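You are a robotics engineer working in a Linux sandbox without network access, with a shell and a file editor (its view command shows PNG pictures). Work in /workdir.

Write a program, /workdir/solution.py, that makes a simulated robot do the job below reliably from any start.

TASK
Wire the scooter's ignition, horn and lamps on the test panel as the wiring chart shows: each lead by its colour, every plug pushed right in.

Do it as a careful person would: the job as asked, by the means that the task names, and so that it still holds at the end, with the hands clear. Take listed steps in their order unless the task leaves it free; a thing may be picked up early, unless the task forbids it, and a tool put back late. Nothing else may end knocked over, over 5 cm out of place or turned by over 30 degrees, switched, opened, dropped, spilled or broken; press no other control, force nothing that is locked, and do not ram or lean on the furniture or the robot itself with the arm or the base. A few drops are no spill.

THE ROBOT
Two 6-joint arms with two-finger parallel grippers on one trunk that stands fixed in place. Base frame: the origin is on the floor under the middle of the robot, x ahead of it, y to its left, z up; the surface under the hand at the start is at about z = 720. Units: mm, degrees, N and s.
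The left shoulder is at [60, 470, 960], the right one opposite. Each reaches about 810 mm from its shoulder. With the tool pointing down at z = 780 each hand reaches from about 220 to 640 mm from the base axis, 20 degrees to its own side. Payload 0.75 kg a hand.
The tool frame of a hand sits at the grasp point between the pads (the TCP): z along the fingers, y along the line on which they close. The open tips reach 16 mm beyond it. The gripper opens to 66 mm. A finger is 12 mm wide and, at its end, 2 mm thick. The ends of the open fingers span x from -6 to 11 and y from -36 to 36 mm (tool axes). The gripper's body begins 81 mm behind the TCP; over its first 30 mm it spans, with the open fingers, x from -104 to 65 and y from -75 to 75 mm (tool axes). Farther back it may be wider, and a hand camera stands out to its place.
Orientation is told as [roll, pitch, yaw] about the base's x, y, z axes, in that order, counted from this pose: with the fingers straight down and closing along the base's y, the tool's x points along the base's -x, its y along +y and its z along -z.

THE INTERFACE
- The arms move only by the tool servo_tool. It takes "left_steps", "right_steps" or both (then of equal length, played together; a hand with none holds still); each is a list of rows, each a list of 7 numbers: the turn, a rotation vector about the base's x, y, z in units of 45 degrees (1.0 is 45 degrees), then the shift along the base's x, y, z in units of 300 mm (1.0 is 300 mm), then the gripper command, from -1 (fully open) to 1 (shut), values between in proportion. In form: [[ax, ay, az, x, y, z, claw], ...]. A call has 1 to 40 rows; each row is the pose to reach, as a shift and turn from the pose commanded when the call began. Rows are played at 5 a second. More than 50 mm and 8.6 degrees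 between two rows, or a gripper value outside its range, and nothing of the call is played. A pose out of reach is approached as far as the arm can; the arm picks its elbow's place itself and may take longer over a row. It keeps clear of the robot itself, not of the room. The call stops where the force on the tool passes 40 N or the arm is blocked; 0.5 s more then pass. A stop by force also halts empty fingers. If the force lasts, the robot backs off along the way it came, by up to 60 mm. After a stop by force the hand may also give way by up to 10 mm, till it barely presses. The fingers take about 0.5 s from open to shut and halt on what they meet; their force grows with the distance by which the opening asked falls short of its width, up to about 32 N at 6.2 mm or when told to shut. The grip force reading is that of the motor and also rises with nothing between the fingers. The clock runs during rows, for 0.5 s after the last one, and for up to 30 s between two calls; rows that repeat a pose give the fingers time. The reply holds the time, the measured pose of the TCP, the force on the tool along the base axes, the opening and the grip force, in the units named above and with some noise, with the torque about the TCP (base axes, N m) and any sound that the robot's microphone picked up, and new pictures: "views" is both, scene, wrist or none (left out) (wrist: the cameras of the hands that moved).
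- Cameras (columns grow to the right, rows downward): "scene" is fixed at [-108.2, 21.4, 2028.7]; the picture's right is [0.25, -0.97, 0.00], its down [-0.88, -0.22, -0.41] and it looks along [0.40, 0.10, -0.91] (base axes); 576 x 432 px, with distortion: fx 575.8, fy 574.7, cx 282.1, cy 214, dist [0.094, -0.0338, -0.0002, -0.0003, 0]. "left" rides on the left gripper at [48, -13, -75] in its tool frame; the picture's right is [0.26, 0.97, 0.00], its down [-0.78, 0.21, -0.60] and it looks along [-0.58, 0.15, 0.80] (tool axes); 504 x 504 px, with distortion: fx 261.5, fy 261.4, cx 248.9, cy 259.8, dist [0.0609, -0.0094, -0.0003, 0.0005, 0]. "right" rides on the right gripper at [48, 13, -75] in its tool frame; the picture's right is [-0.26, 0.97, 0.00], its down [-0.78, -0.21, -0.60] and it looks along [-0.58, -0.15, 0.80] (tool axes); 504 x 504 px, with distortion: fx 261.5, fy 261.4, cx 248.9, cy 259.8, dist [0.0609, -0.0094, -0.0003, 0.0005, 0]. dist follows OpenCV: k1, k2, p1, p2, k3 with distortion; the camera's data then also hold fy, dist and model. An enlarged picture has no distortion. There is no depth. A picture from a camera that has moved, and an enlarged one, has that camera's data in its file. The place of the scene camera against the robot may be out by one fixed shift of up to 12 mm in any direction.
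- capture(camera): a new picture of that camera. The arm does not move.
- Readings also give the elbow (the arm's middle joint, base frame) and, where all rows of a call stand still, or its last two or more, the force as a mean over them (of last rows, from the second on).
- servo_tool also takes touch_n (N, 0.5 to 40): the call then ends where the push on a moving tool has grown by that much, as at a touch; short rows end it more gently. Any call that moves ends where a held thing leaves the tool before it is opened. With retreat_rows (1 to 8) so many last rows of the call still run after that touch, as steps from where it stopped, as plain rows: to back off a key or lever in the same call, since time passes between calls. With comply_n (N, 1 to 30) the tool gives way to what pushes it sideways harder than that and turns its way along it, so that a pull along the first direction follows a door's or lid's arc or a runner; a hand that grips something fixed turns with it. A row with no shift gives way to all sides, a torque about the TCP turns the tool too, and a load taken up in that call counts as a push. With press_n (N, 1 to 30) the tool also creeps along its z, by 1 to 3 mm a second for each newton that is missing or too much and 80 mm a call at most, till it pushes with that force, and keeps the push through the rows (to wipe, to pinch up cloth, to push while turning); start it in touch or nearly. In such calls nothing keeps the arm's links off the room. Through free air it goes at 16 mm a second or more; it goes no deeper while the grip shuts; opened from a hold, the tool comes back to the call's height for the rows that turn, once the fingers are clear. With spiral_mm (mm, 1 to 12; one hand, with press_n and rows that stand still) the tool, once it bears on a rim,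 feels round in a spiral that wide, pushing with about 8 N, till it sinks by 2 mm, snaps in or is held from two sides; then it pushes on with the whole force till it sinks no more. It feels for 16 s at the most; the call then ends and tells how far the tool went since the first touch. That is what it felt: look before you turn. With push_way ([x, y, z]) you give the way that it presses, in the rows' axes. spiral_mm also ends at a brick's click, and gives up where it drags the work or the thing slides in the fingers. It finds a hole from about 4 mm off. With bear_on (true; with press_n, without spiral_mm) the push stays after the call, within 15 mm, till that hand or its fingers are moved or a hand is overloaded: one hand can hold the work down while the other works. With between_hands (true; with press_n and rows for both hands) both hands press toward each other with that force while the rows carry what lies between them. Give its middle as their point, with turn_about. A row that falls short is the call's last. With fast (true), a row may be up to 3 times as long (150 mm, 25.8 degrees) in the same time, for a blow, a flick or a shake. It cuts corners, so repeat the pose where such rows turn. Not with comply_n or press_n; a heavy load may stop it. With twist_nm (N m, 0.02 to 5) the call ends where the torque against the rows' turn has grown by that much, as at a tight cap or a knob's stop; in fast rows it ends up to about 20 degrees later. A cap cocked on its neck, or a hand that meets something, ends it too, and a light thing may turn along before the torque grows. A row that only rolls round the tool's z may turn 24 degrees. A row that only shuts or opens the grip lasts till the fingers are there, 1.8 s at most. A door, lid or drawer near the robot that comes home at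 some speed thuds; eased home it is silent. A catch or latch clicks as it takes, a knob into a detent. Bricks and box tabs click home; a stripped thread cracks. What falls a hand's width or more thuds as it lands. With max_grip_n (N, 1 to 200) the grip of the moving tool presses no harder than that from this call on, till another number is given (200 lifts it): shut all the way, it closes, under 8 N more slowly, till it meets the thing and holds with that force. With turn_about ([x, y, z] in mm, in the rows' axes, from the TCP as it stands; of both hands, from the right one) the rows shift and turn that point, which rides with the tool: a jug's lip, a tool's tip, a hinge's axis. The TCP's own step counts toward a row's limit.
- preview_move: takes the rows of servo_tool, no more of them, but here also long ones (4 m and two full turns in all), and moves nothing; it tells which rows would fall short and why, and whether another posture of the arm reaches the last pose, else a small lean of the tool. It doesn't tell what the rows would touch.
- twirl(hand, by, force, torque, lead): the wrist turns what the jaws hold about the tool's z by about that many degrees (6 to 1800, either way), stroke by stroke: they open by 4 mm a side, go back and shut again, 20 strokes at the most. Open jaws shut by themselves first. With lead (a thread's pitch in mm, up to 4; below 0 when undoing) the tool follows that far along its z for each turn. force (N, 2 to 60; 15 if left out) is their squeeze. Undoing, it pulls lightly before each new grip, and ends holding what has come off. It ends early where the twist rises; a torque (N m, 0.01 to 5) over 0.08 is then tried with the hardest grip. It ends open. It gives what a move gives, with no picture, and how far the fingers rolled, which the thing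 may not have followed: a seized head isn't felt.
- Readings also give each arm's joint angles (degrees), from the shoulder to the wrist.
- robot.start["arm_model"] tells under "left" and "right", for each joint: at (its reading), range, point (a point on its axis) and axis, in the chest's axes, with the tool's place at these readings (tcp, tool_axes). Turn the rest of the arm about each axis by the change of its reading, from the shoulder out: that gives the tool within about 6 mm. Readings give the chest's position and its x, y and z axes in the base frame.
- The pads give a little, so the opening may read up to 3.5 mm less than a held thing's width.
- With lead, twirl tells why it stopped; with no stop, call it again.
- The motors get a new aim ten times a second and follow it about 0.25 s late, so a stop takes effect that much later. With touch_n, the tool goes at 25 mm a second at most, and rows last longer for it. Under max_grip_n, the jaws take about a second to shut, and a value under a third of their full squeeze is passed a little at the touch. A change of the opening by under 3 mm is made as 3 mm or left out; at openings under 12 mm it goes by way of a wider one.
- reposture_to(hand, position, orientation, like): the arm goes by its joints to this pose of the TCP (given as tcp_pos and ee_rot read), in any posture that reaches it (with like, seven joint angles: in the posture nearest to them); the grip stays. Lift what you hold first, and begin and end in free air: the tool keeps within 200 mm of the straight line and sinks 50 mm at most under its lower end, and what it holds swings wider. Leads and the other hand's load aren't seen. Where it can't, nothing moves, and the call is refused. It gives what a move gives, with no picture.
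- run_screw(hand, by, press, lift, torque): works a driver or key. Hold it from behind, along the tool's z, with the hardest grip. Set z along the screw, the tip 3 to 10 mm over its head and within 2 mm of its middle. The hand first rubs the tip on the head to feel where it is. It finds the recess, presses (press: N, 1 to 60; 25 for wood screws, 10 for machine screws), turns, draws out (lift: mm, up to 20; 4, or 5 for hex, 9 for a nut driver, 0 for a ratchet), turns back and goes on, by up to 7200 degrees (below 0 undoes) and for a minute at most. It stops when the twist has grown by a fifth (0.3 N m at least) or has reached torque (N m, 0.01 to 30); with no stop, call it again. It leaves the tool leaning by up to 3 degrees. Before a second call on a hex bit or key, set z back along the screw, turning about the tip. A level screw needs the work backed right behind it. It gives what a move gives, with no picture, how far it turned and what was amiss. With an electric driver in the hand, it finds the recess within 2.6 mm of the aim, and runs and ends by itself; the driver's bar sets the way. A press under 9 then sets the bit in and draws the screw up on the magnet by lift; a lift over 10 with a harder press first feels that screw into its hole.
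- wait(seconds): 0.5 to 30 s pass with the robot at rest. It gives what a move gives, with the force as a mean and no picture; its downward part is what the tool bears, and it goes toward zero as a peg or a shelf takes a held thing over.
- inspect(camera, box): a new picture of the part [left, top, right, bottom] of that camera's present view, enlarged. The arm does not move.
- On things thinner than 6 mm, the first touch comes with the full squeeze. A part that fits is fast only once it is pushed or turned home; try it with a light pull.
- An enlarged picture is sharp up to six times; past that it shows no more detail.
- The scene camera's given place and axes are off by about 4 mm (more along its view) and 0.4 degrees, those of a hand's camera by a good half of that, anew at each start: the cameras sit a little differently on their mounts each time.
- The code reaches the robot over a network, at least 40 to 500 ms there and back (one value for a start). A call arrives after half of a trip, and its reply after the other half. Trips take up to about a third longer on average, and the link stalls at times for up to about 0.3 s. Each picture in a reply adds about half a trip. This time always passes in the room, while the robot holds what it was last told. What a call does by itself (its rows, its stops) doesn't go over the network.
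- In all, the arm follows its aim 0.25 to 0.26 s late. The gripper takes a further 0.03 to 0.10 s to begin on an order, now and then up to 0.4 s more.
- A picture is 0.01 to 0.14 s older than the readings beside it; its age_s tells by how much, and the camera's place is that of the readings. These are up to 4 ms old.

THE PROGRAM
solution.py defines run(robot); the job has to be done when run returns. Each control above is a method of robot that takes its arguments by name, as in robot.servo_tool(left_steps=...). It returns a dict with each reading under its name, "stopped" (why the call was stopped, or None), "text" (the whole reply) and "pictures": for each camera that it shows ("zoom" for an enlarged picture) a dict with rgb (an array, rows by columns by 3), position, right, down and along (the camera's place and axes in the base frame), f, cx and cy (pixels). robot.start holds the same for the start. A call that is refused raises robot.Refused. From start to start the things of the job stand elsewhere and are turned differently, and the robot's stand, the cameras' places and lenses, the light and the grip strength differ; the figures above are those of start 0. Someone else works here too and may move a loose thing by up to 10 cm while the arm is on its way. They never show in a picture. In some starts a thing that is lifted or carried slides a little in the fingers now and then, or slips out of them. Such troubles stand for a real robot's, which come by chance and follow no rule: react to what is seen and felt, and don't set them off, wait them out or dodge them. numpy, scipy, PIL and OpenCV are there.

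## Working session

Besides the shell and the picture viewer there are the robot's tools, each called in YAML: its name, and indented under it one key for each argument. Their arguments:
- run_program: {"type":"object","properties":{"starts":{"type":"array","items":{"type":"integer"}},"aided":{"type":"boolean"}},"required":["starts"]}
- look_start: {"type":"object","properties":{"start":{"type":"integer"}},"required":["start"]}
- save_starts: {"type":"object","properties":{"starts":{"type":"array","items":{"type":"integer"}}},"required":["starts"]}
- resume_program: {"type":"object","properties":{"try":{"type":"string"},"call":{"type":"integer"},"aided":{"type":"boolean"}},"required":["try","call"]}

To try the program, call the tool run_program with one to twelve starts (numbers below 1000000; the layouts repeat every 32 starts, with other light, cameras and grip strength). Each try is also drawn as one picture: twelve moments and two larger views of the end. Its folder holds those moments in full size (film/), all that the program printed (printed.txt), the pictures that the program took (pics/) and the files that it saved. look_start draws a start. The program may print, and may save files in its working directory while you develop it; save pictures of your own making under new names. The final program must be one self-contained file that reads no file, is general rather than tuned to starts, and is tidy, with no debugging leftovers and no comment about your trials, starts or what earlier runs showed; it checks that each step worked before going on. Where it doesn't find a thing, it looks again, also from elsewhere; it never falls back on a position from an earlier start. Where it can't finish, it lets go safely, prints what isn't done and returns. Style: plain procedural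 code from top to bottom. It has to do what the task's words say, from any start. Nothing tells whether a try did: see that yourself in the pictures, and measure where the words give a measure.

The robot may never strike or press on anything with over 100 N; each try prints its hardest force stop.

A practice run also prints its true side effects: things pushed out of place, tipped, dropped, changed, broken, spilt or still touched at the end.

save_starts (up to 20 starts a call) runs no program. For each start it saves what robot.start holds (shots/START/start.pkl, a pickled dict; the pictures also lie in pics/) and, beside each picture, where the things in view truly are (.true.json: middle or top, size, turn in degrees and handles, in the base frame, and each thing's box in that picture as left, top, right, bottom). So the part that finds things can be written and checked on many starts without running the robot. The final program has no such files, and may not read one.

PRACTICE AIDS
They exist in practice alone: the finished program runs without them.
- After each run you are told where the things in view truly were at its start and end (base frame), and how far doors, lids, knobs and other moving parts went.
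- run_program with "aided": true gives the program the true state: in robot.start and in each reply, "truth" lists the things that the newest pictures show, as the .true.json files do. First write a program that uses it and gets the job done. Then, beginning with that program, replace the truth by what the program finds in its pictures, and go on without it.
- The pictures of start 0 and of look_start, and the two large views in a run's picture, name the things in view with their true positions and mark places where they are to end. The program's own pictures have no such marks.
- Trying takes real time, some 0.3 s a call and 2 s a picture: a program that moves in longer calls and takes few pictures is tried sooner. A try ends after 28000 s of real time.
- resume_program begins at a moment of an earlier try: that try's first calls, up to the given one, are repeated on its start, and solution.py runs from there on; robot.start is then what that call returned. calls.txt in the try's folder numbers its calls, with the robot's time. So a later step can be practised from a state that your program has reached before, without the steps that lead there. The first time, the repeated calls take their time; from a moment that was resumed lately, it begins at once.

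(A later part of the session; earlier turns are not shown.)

View /workdir/tmp/m.png

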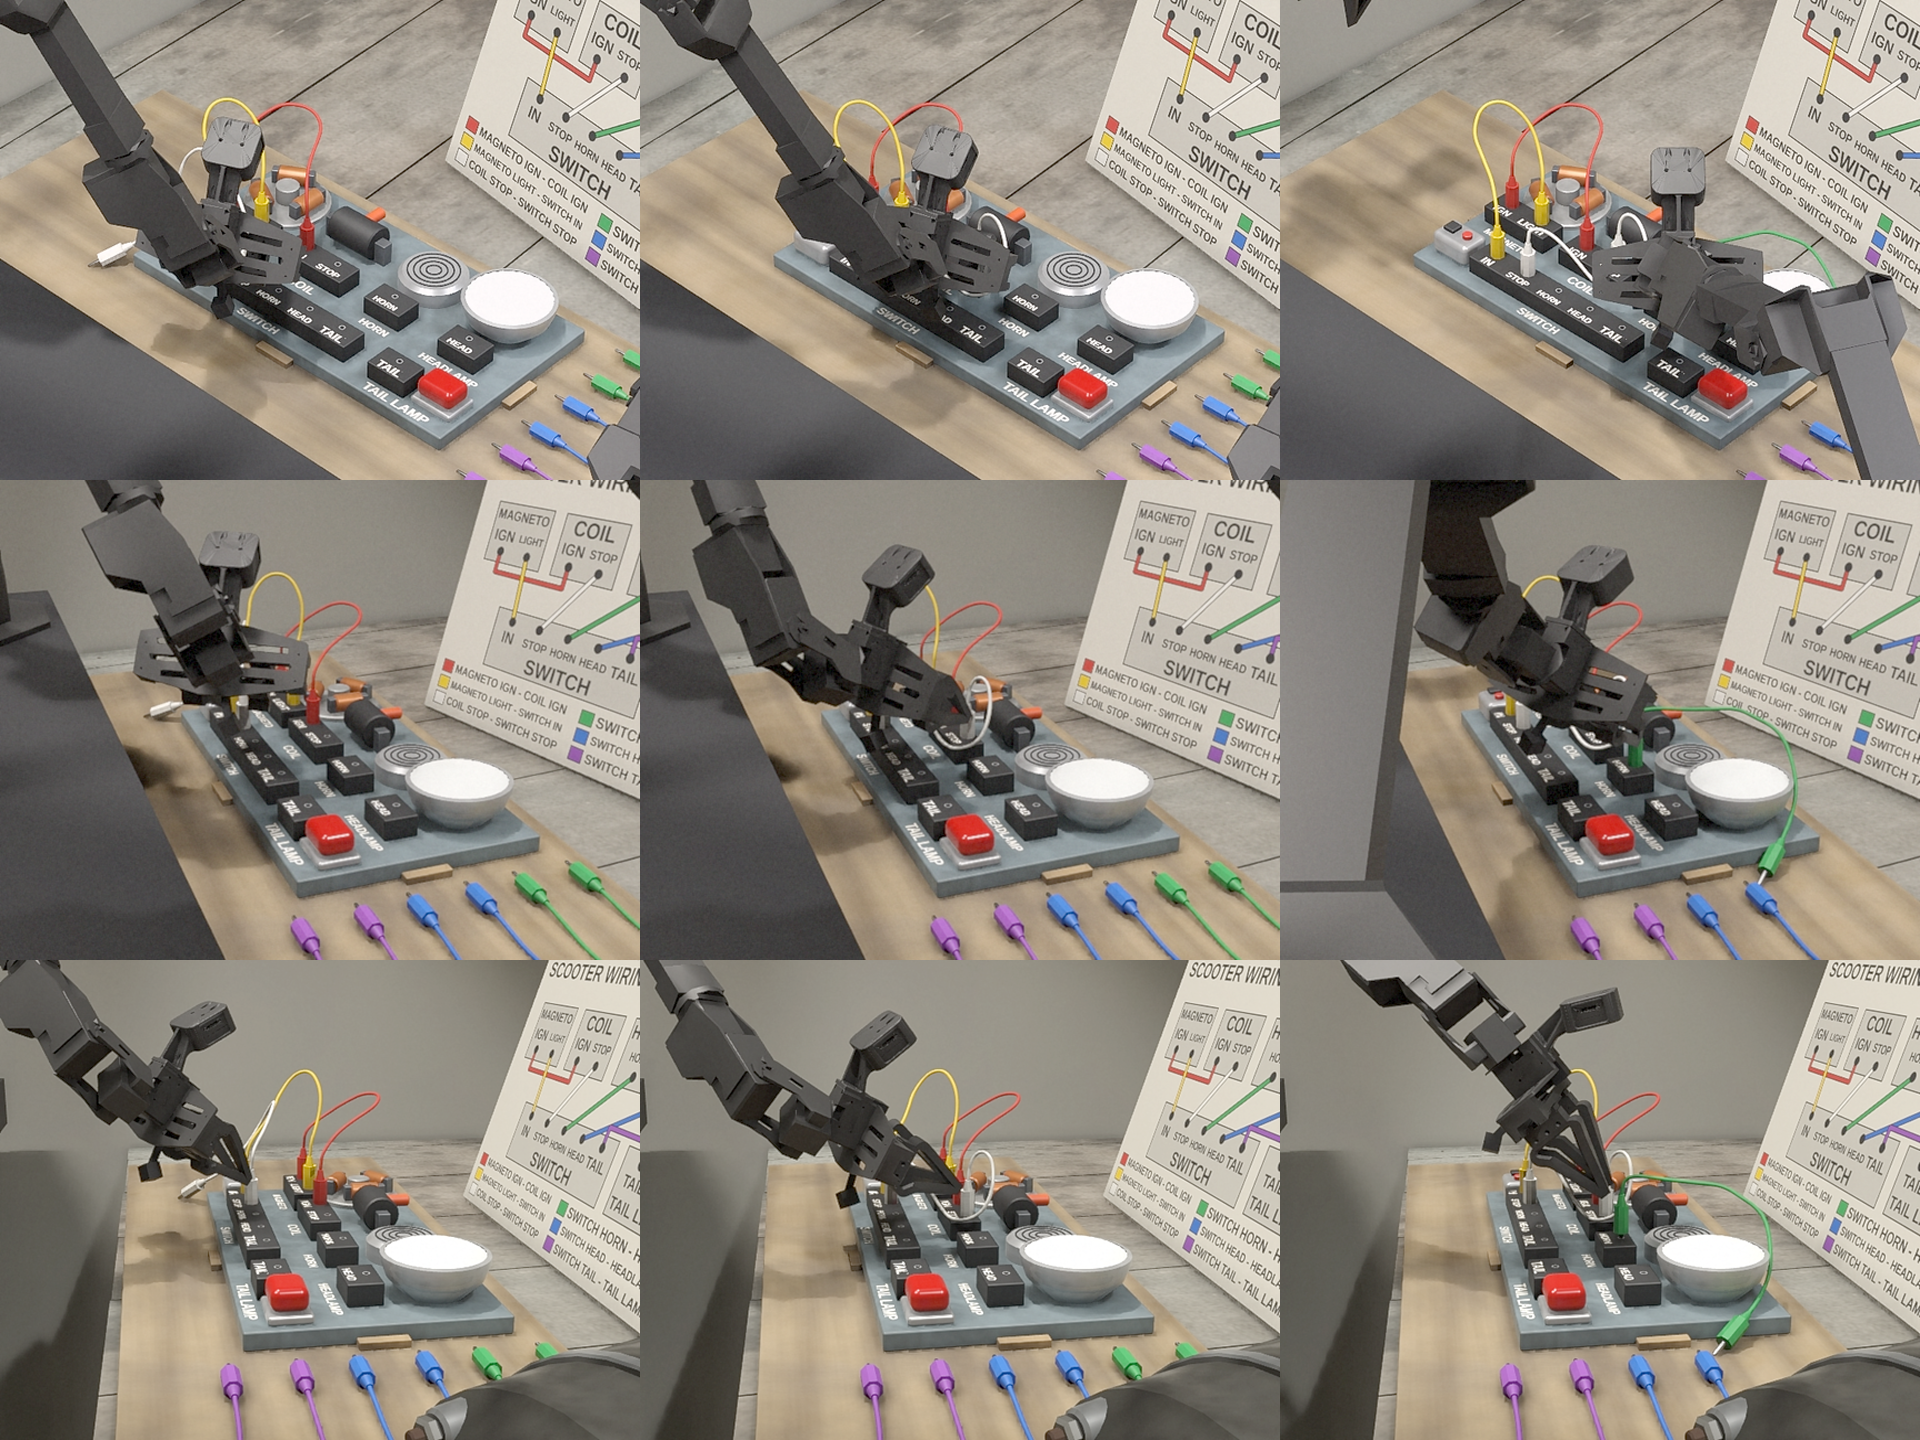

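```bash
cd /workdir && ls && wc -l core.py panel.py plug.py job.py dev.py && cat mk.sh && cat core.py
```

```text
__pycache__
base.py
centres.json
core.py
dev.py
e1.py
e10.py
e11.py
e12.py
e13.py
e14.py
e15.py
e16.py
e2.py
e3.py
e4.py
e5.py
e6.py
e7.py
e8.py
e9.py
empty.py
fit.py
font.py
job.py
job_v1.py
job_v2.py
lib.py
log.sh
mk.sh
ortho.py
panel.py
pics
plug.py
plug_old.py
ref.py
runs
shots
show.py
solution.py
st.py
start0
t1.py
t10.py
t11.py
t12.py
t13.py
t14.py
t15.py
t16.py
t17.py
t18.py
t19.py
t2.py
t20.py
t21.py
t22.py
t23.py
t3.py
t4.py
t5.py
t6.py
t7.py
t8.py
t9.py
tmp
vis.py
  260 core.py
  212 panel.py
  186 plug.py
  655 job.py
   31 dev.py
 1344 total
#!/bin/bash
# mk.sh exp.py [statefile]
cd /workdir
cat core.py panel.py plug.py $( [ -f job.py ] && echo job.py ) dev.py > solution.py
if [ -n "$2" ]; then python3 -c "
import base64,zlib;print('DATA =',repr(base64.b64encode(zlib.compress(open('$2','rb').read())).decode()))" >> solution.py; fi
cat $1 >> solution.py
python3 -m py_compile solution.py
import cv2
import numpy as np
from scipy.ndimage import gaussian_filter1d
from scipy.spatial.transform import Rotation

# ---------------------------------------------------------------- geometry

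inv, norm = np.linalg.inv, np.linalg.norm
UP = np.array([0.0, 0.0, 1.0])


def unit(v):
    return np.asarray(v, float) / max(norm(v), 1e-9)


def wrap(angle):
    return (angle + 180) % 360 - 180


def turn(vector):
    """Rotation matrix of a rotation vector in degrees."""
    return cv2.Rodrigues(np.radians(np.array(vector, float)))[0]


def zyz(a, b, c=0.0):
    return turn([0, 0, a]) @ turn([0, b, 0]) @ turn([0, 0, c])


def frame(R=np.eye(3), p=(0, 0, 0)):
    T = np.eye(4)
    T[:3, :3], T[:3, 3] = R, p
    return T


def nudge(v):
    return frame(turn(v[:3]), v[3:6])


def twist(T):
    return np.r_[Rotation.from_matrix(T[:3, :3]).as_rotvec(degrees=True), T[:3, 3]]


def apply(T, points):
    return np.asarray(points, float) @ T[:3, :3].T + T[:3, 3]


def attitude(heading, tilt):
    """Tool axes with the fingers swung from straight down toward a heading; the camera is below them if tilt > 0."""
    return zyz(heading, 180 - tilt)


# ---------------------------------------------------------------- arm model

SIDE = {'left': -1, 'right': 1}
UPPER_ARM, FOREARM, HAND, CRANK = 305.94, 300.0, 200.0, 11.31
LIMITS = np.array([[-170, -100, 30, -160, 8, -163], [170, 67, 170, 160, 115, 163]], float)
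SOFTNESS = np.array([0.5, 0.23, 0.235, 0.68, 0.46, 0.8])  # degrees per N m
state = {}


def forward(hand, q):
    forearm = zyz(q[0], q[1] + q[2])
    R = forearm @ zyz(*q[3:])
    wrist = state[hand]['shoulder'] + UPPER_ARM * zyz(q[0], q[1] + CRANK)[:, 2] + FOREARM * forearm[:, 2]
    return frame(R, wrist + HAND * R[:, 2])


def inverse(hand, T):
    """Elbow-up joint angles for a tool pose in the base frame, clipped to the arm's length."""
    w = T[:3, 3] - HAND * T[:3, 2] - state[hand]['shoulder']
    d = np.clip(norm(w), 20, UPPER_ARM + FOREARM - 0.01)
    lean = np.degrees(np.arctan2(np.hypot(w[0], w[1]), w[2]))
    upper = lean - np.degrees(np.arccos((UPPER_ARM ** 2 + d * d - FOREARM ** 2) / (2 * UPPER_ARM * d)))
    fore = lean + np.degrees(np.arccos((FOREARM ** 2 + d * d - UPPER_ARM ** 2) / (2 * FOREARM * d)))
    waist = np.degrees(np.arctan2(w[1], w[0]))
    W = zyz(waist, fore).T @ T[:3, :3]
    wrist = np.degrees([np.arctan2(W[1, 2], W[0, 2]), np.arccos(np.clip(W[2, 2], -1, 1)), np.arctan2(W[2, 1], -W[2, 0])])
    return np.r_[waist, upper - CRANK, fore - upper + CRANK, wrist]


def gravity_load(q):
    """Rough torque of the arm's own weight on each joint, in N m."""
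    upper, fore = zyz(q[0], q[1] + CRANK), zyz(q[0], q[1] + q[2])
    tool = fore @ zyz(*q[3:])
    wrist = 0.95 * (90 * tool[:, 2] - 8 * tool[:, 0])
    elbow = wrist + 1.36 * FOREARM * fore[:, 2]
    shoulder = elbow + 2.24 * UPPER_ARM * upper[:, 2]
    axes = [UP, upper[:, 1], upper[:, 1], fore[:, 2], fore @ zyz(q[3], 0)[:, 1], tool[:, 2]]
    return np.array([m[0] * a[1] - m[1] * a[0] for m, a in zip([shoulder, shoulder, elbow, wrist, wrist, wrist], axes)]) * 9.81e-3


# The calibration vector holds the panel's pose, then for each arm: joint offsets, joint sag per N m,
# the error of the arm's foot, that of the camera's mount, and a remainder that only holds near the last look.
ARM_SPREAD = np.r_[[2.0] * 6, 0.001, 0.15, 0.2, 0.6, 0.6, 0.3, [0.15] * 3, [1.0] * 3, [0.3] * 3, [2.0] * 3, [0.15] * 3, [0.7] * 3]
OFFSET, SAG, FOOT, MOUNT, REST = (slice(6 * i, 6 * i + 6) for i in range(5))


def arm_part(hand):
    return slice(6, 36) if hand == 'left' else slice(36, 66)


def nearness(hand, q):
    return np.exp(-np.abs(q - state[hand]['seen_at']).max() / 25)


def true_tool(hand, q, x=None):
    """Where the tool really is over the panel when the joints read q."""
    x = state['x'] if x is None else x
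    arm = x[arm_part(hand)]
    foot = frame(p=state[hand]['shoulder'])
    T = foot @ nudge(arm[FOOT]) @ inv(foot) @ forward(hand, q + arm[OFFSET] + arm[SAG] * gravity_load(q))
    return inv(nudge(x[:6])) @ T @ nudge(arm[REST] * nearness(hand, q))


def tool_camera(hand, x=None):
    x = state['x'] if x is None else x
    return state[hand]['mount'] @ nudge(x[arm_part(hand)][MOUNT])


def joints_for(hand, T):
    """The joint readings at which the tool really is at T."""
    aim = nudge(state['x'][:6]) @ T
    for _ in range(3):
        q = inverse(hand, aim)
        aim = forward(hand, q) @ inv(true_tool(hand, q)) @ T
    return inverse(hand, aim)


def tool(hand):
    return true_tool(hand, state[hand]['q'])


def jacobian(function, x, steps):
    base = function(x)
    return np.stack([(function(x + np.eye(len(x))[i] * s) - base) / s if s else 0 * base for i, s in enumerate(steps)], 1)


def calibrate(hand, residual):
    """Kalman update of the calibration; residual(x) is in units of its own noise."""
    x0, P = state['x'], state['P']
    steps = np.zeros(len(x0))
    steps[:6] = steps[arm_part(hand)] = 0.01
    x = x0
    for _ in range(3):
        A = jacobian(residual, x, steps)
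        gain = P @ A.T @ inv(A @ P @ A.T + np.eye(len(A)))
        x, before = x0 - gain @ (residual(x) - A @ (x - x0)), x
        if np.abs(x - before).max() < 0.5:
            break
    keep = np.eye(len(x)) - gain @ A
    state['x'], state['P'] = x, keep @ P @ keep.T + gain @ gain.T


# ---------------------------------------------------------------- motion

def take_readings(reply):
    state['reply'] = reply
    state['snaps'] += 'snap' in reply.get('text', '')
    for hand in SIDE:
        R = Rotation.from_euler('xyz', reply[hand + '_ee_rot'], degrees=True).as_matrix() @ attitude(0, 0)
        arm = state[hand]
        arm['q'] = inverse(hand, frame(R, reply[hand + '_tcp_pos']))
        arm['gap'] = reply[hand + '_finger_gap']
        arm['force'] = np.array(reply[hand + '_ft_force'], float)


def play(hand, aims, start, **options):
    """Send joint aims as rows, counted from the aim that the arm now holds."""
    claw = float(np.clip(1 - state[hand]['opening'] / 33, -1, 1))
    poses = [forward(hand, start)]
    for a, b in zip([start] + aims, aims):
        step = twist(inv(poses[-1]) @ forward(hand, b))
        n = int(max(norm(step[:3]) / 7.5, norm(step[3:]) / 42)) + 1
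        poses += [forward(hand, a + (b - a) * (i + 1) / n) for i in range(n)]
    for first in range(0, len(poses) - 1, 40):
        origin = poses[first]
        rows = [[*map(float, twist(T @ inv(origin))[:3] / 45), *map(float, (T[:3, 3] - origin[:3, 3]) / 300), claw]
                for T in poses[first + 1:first + 41]]
        take_readings(state['robot'].servo_tool(**{hand + '_steps': rows}, **options))
        if state['reply']['stopped']:
            note(hand, 'STOP', state[hand]['force'], state['reply']['stopped'][:100])  # DEBUG
            return False
    return True


def friction_band(load):
    """How far each joint's aim must lead before the joint moves, in degrees."""
    return np.array([0.1, 0.15, 0.1, 0.1, 0.1, 0.05]) + np.array([0, 0.075, 0.03, 0, 0, 0]) * np.abs(load)


def follow(hand, path, hold=0, **options):
    """Run through joint readings, leading each joint by about the width of its friction band."""
    arm = state[hand]
    start, slack = arm['q'], arm['slack']
    band = friction_band(gravity_load(path[-1]))
    aims, lead, before = [], slack, start
    for q in path:
        lead = np.where(np.abs(q - before) > 0.025, band * np.sign(q - before), lead)
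        aims.append(q + lead)
        before = q
    done = play(hand, aims + aims[-1:] * hold, start + slack, **options)
    arm['slack'] = np.where(np.abs(arm['q'] - start) > 1.0, lead, np.clip(aims[-1] - arm['q'], -band, band))
    return done


def settle(hand, T, tolerance=0.5, tries=4):
    """Correct by the readings until the tool is at T."""
    for _ in range(tries):
        miss = twist(inv(T) @ tool(hand))
        if norm(miss[3:]) < tolerance and norm(miss[:3]) < 0.7 + tolerance / 3:
            return True
        follow(hand, [joints_for(hand, T)], hold=1)
    return False


def line(hand, start, end, step):
    """Joint readings along a straight move of the tool."""
    change = twist(end @ inv(start))[:3]
    n = int(max(norm(end[:3, 3] - start[:3, 3]) / step, norm(change) / 6)) + 1
    return [joints_for(hand, frame(turn(change * s) @ start[:3, :3], start[:3, 3] + (end[:3, 3] - start[:3, 3]) * s))
            for s in np.arange(1, n + 1) / n]


def glide(hand, T, step=20, hold=1, **options):
    return follow(hand, line(hand, tool(hand), T, step), hold, **options)


def bring_to(hand, q, place, point=(0, 0, 0)):
    """The same wrist angles, with the other joints changed to put a point of the tool at a place."""
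    def miss(v):
        return apply(true_tool(hand, np.r_[v, q[3:]]), point) - place

    v = q[:3]
    for _ in range(4):
        A = jacobian(miss, v, [0.01] * 3)
        v = np.maximum(v - inv(A.T @ A + 0.05 * np.eye(3)) @ A.T @ miss(v), [-180, -180, 20])
    return np.r_[v, q[3:]]


def yielding(hand, q, point, force):
    """How far the joints' aims must lie beyond q for a point of the tool to push down with this force."""
    A = jacobian(lambda v: apply(true_tool(hand, v), point), q, [0.01] * 6)
    torque = np.degrees(A.T @ force) / 1000
    return SOFTNESS * torque + friction_band(gravity_load(q) - torque) * [0, 0.8, 0, 0, 0, 0]


def set_opening(hand, opening, rows=2, **options):
    state[hand]['opening'] = opening
    q = state[hand]['q']
    play(hand, [q] * rows, q, **options)


def start_up(robot):
    state['robot'], state['snaps'] = robot, 0
    for hand in SIDE:
        shoulder = np.array(robot.start['arm_model'][hand]['point'][1]) + np.round(robot.start['chest position'])
        state[hand] = dict(shoulder=shoulder, opening=66.0, plug=None, slack=np.zeros(6), seen_at=np.zeros(6))
        right, along = unit([-0.256 * SIDE[hand], 0.9667, 0]), unit([-0.5768, -0.1528 * SIDE[hand], 0.8025])
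        state[hand]['mount'] = frame(np.c_[right, np.cross(along, right), along], [47.7, 12.65 * SIDE[hand], -75.25])
    take_readings(robot.start)
```

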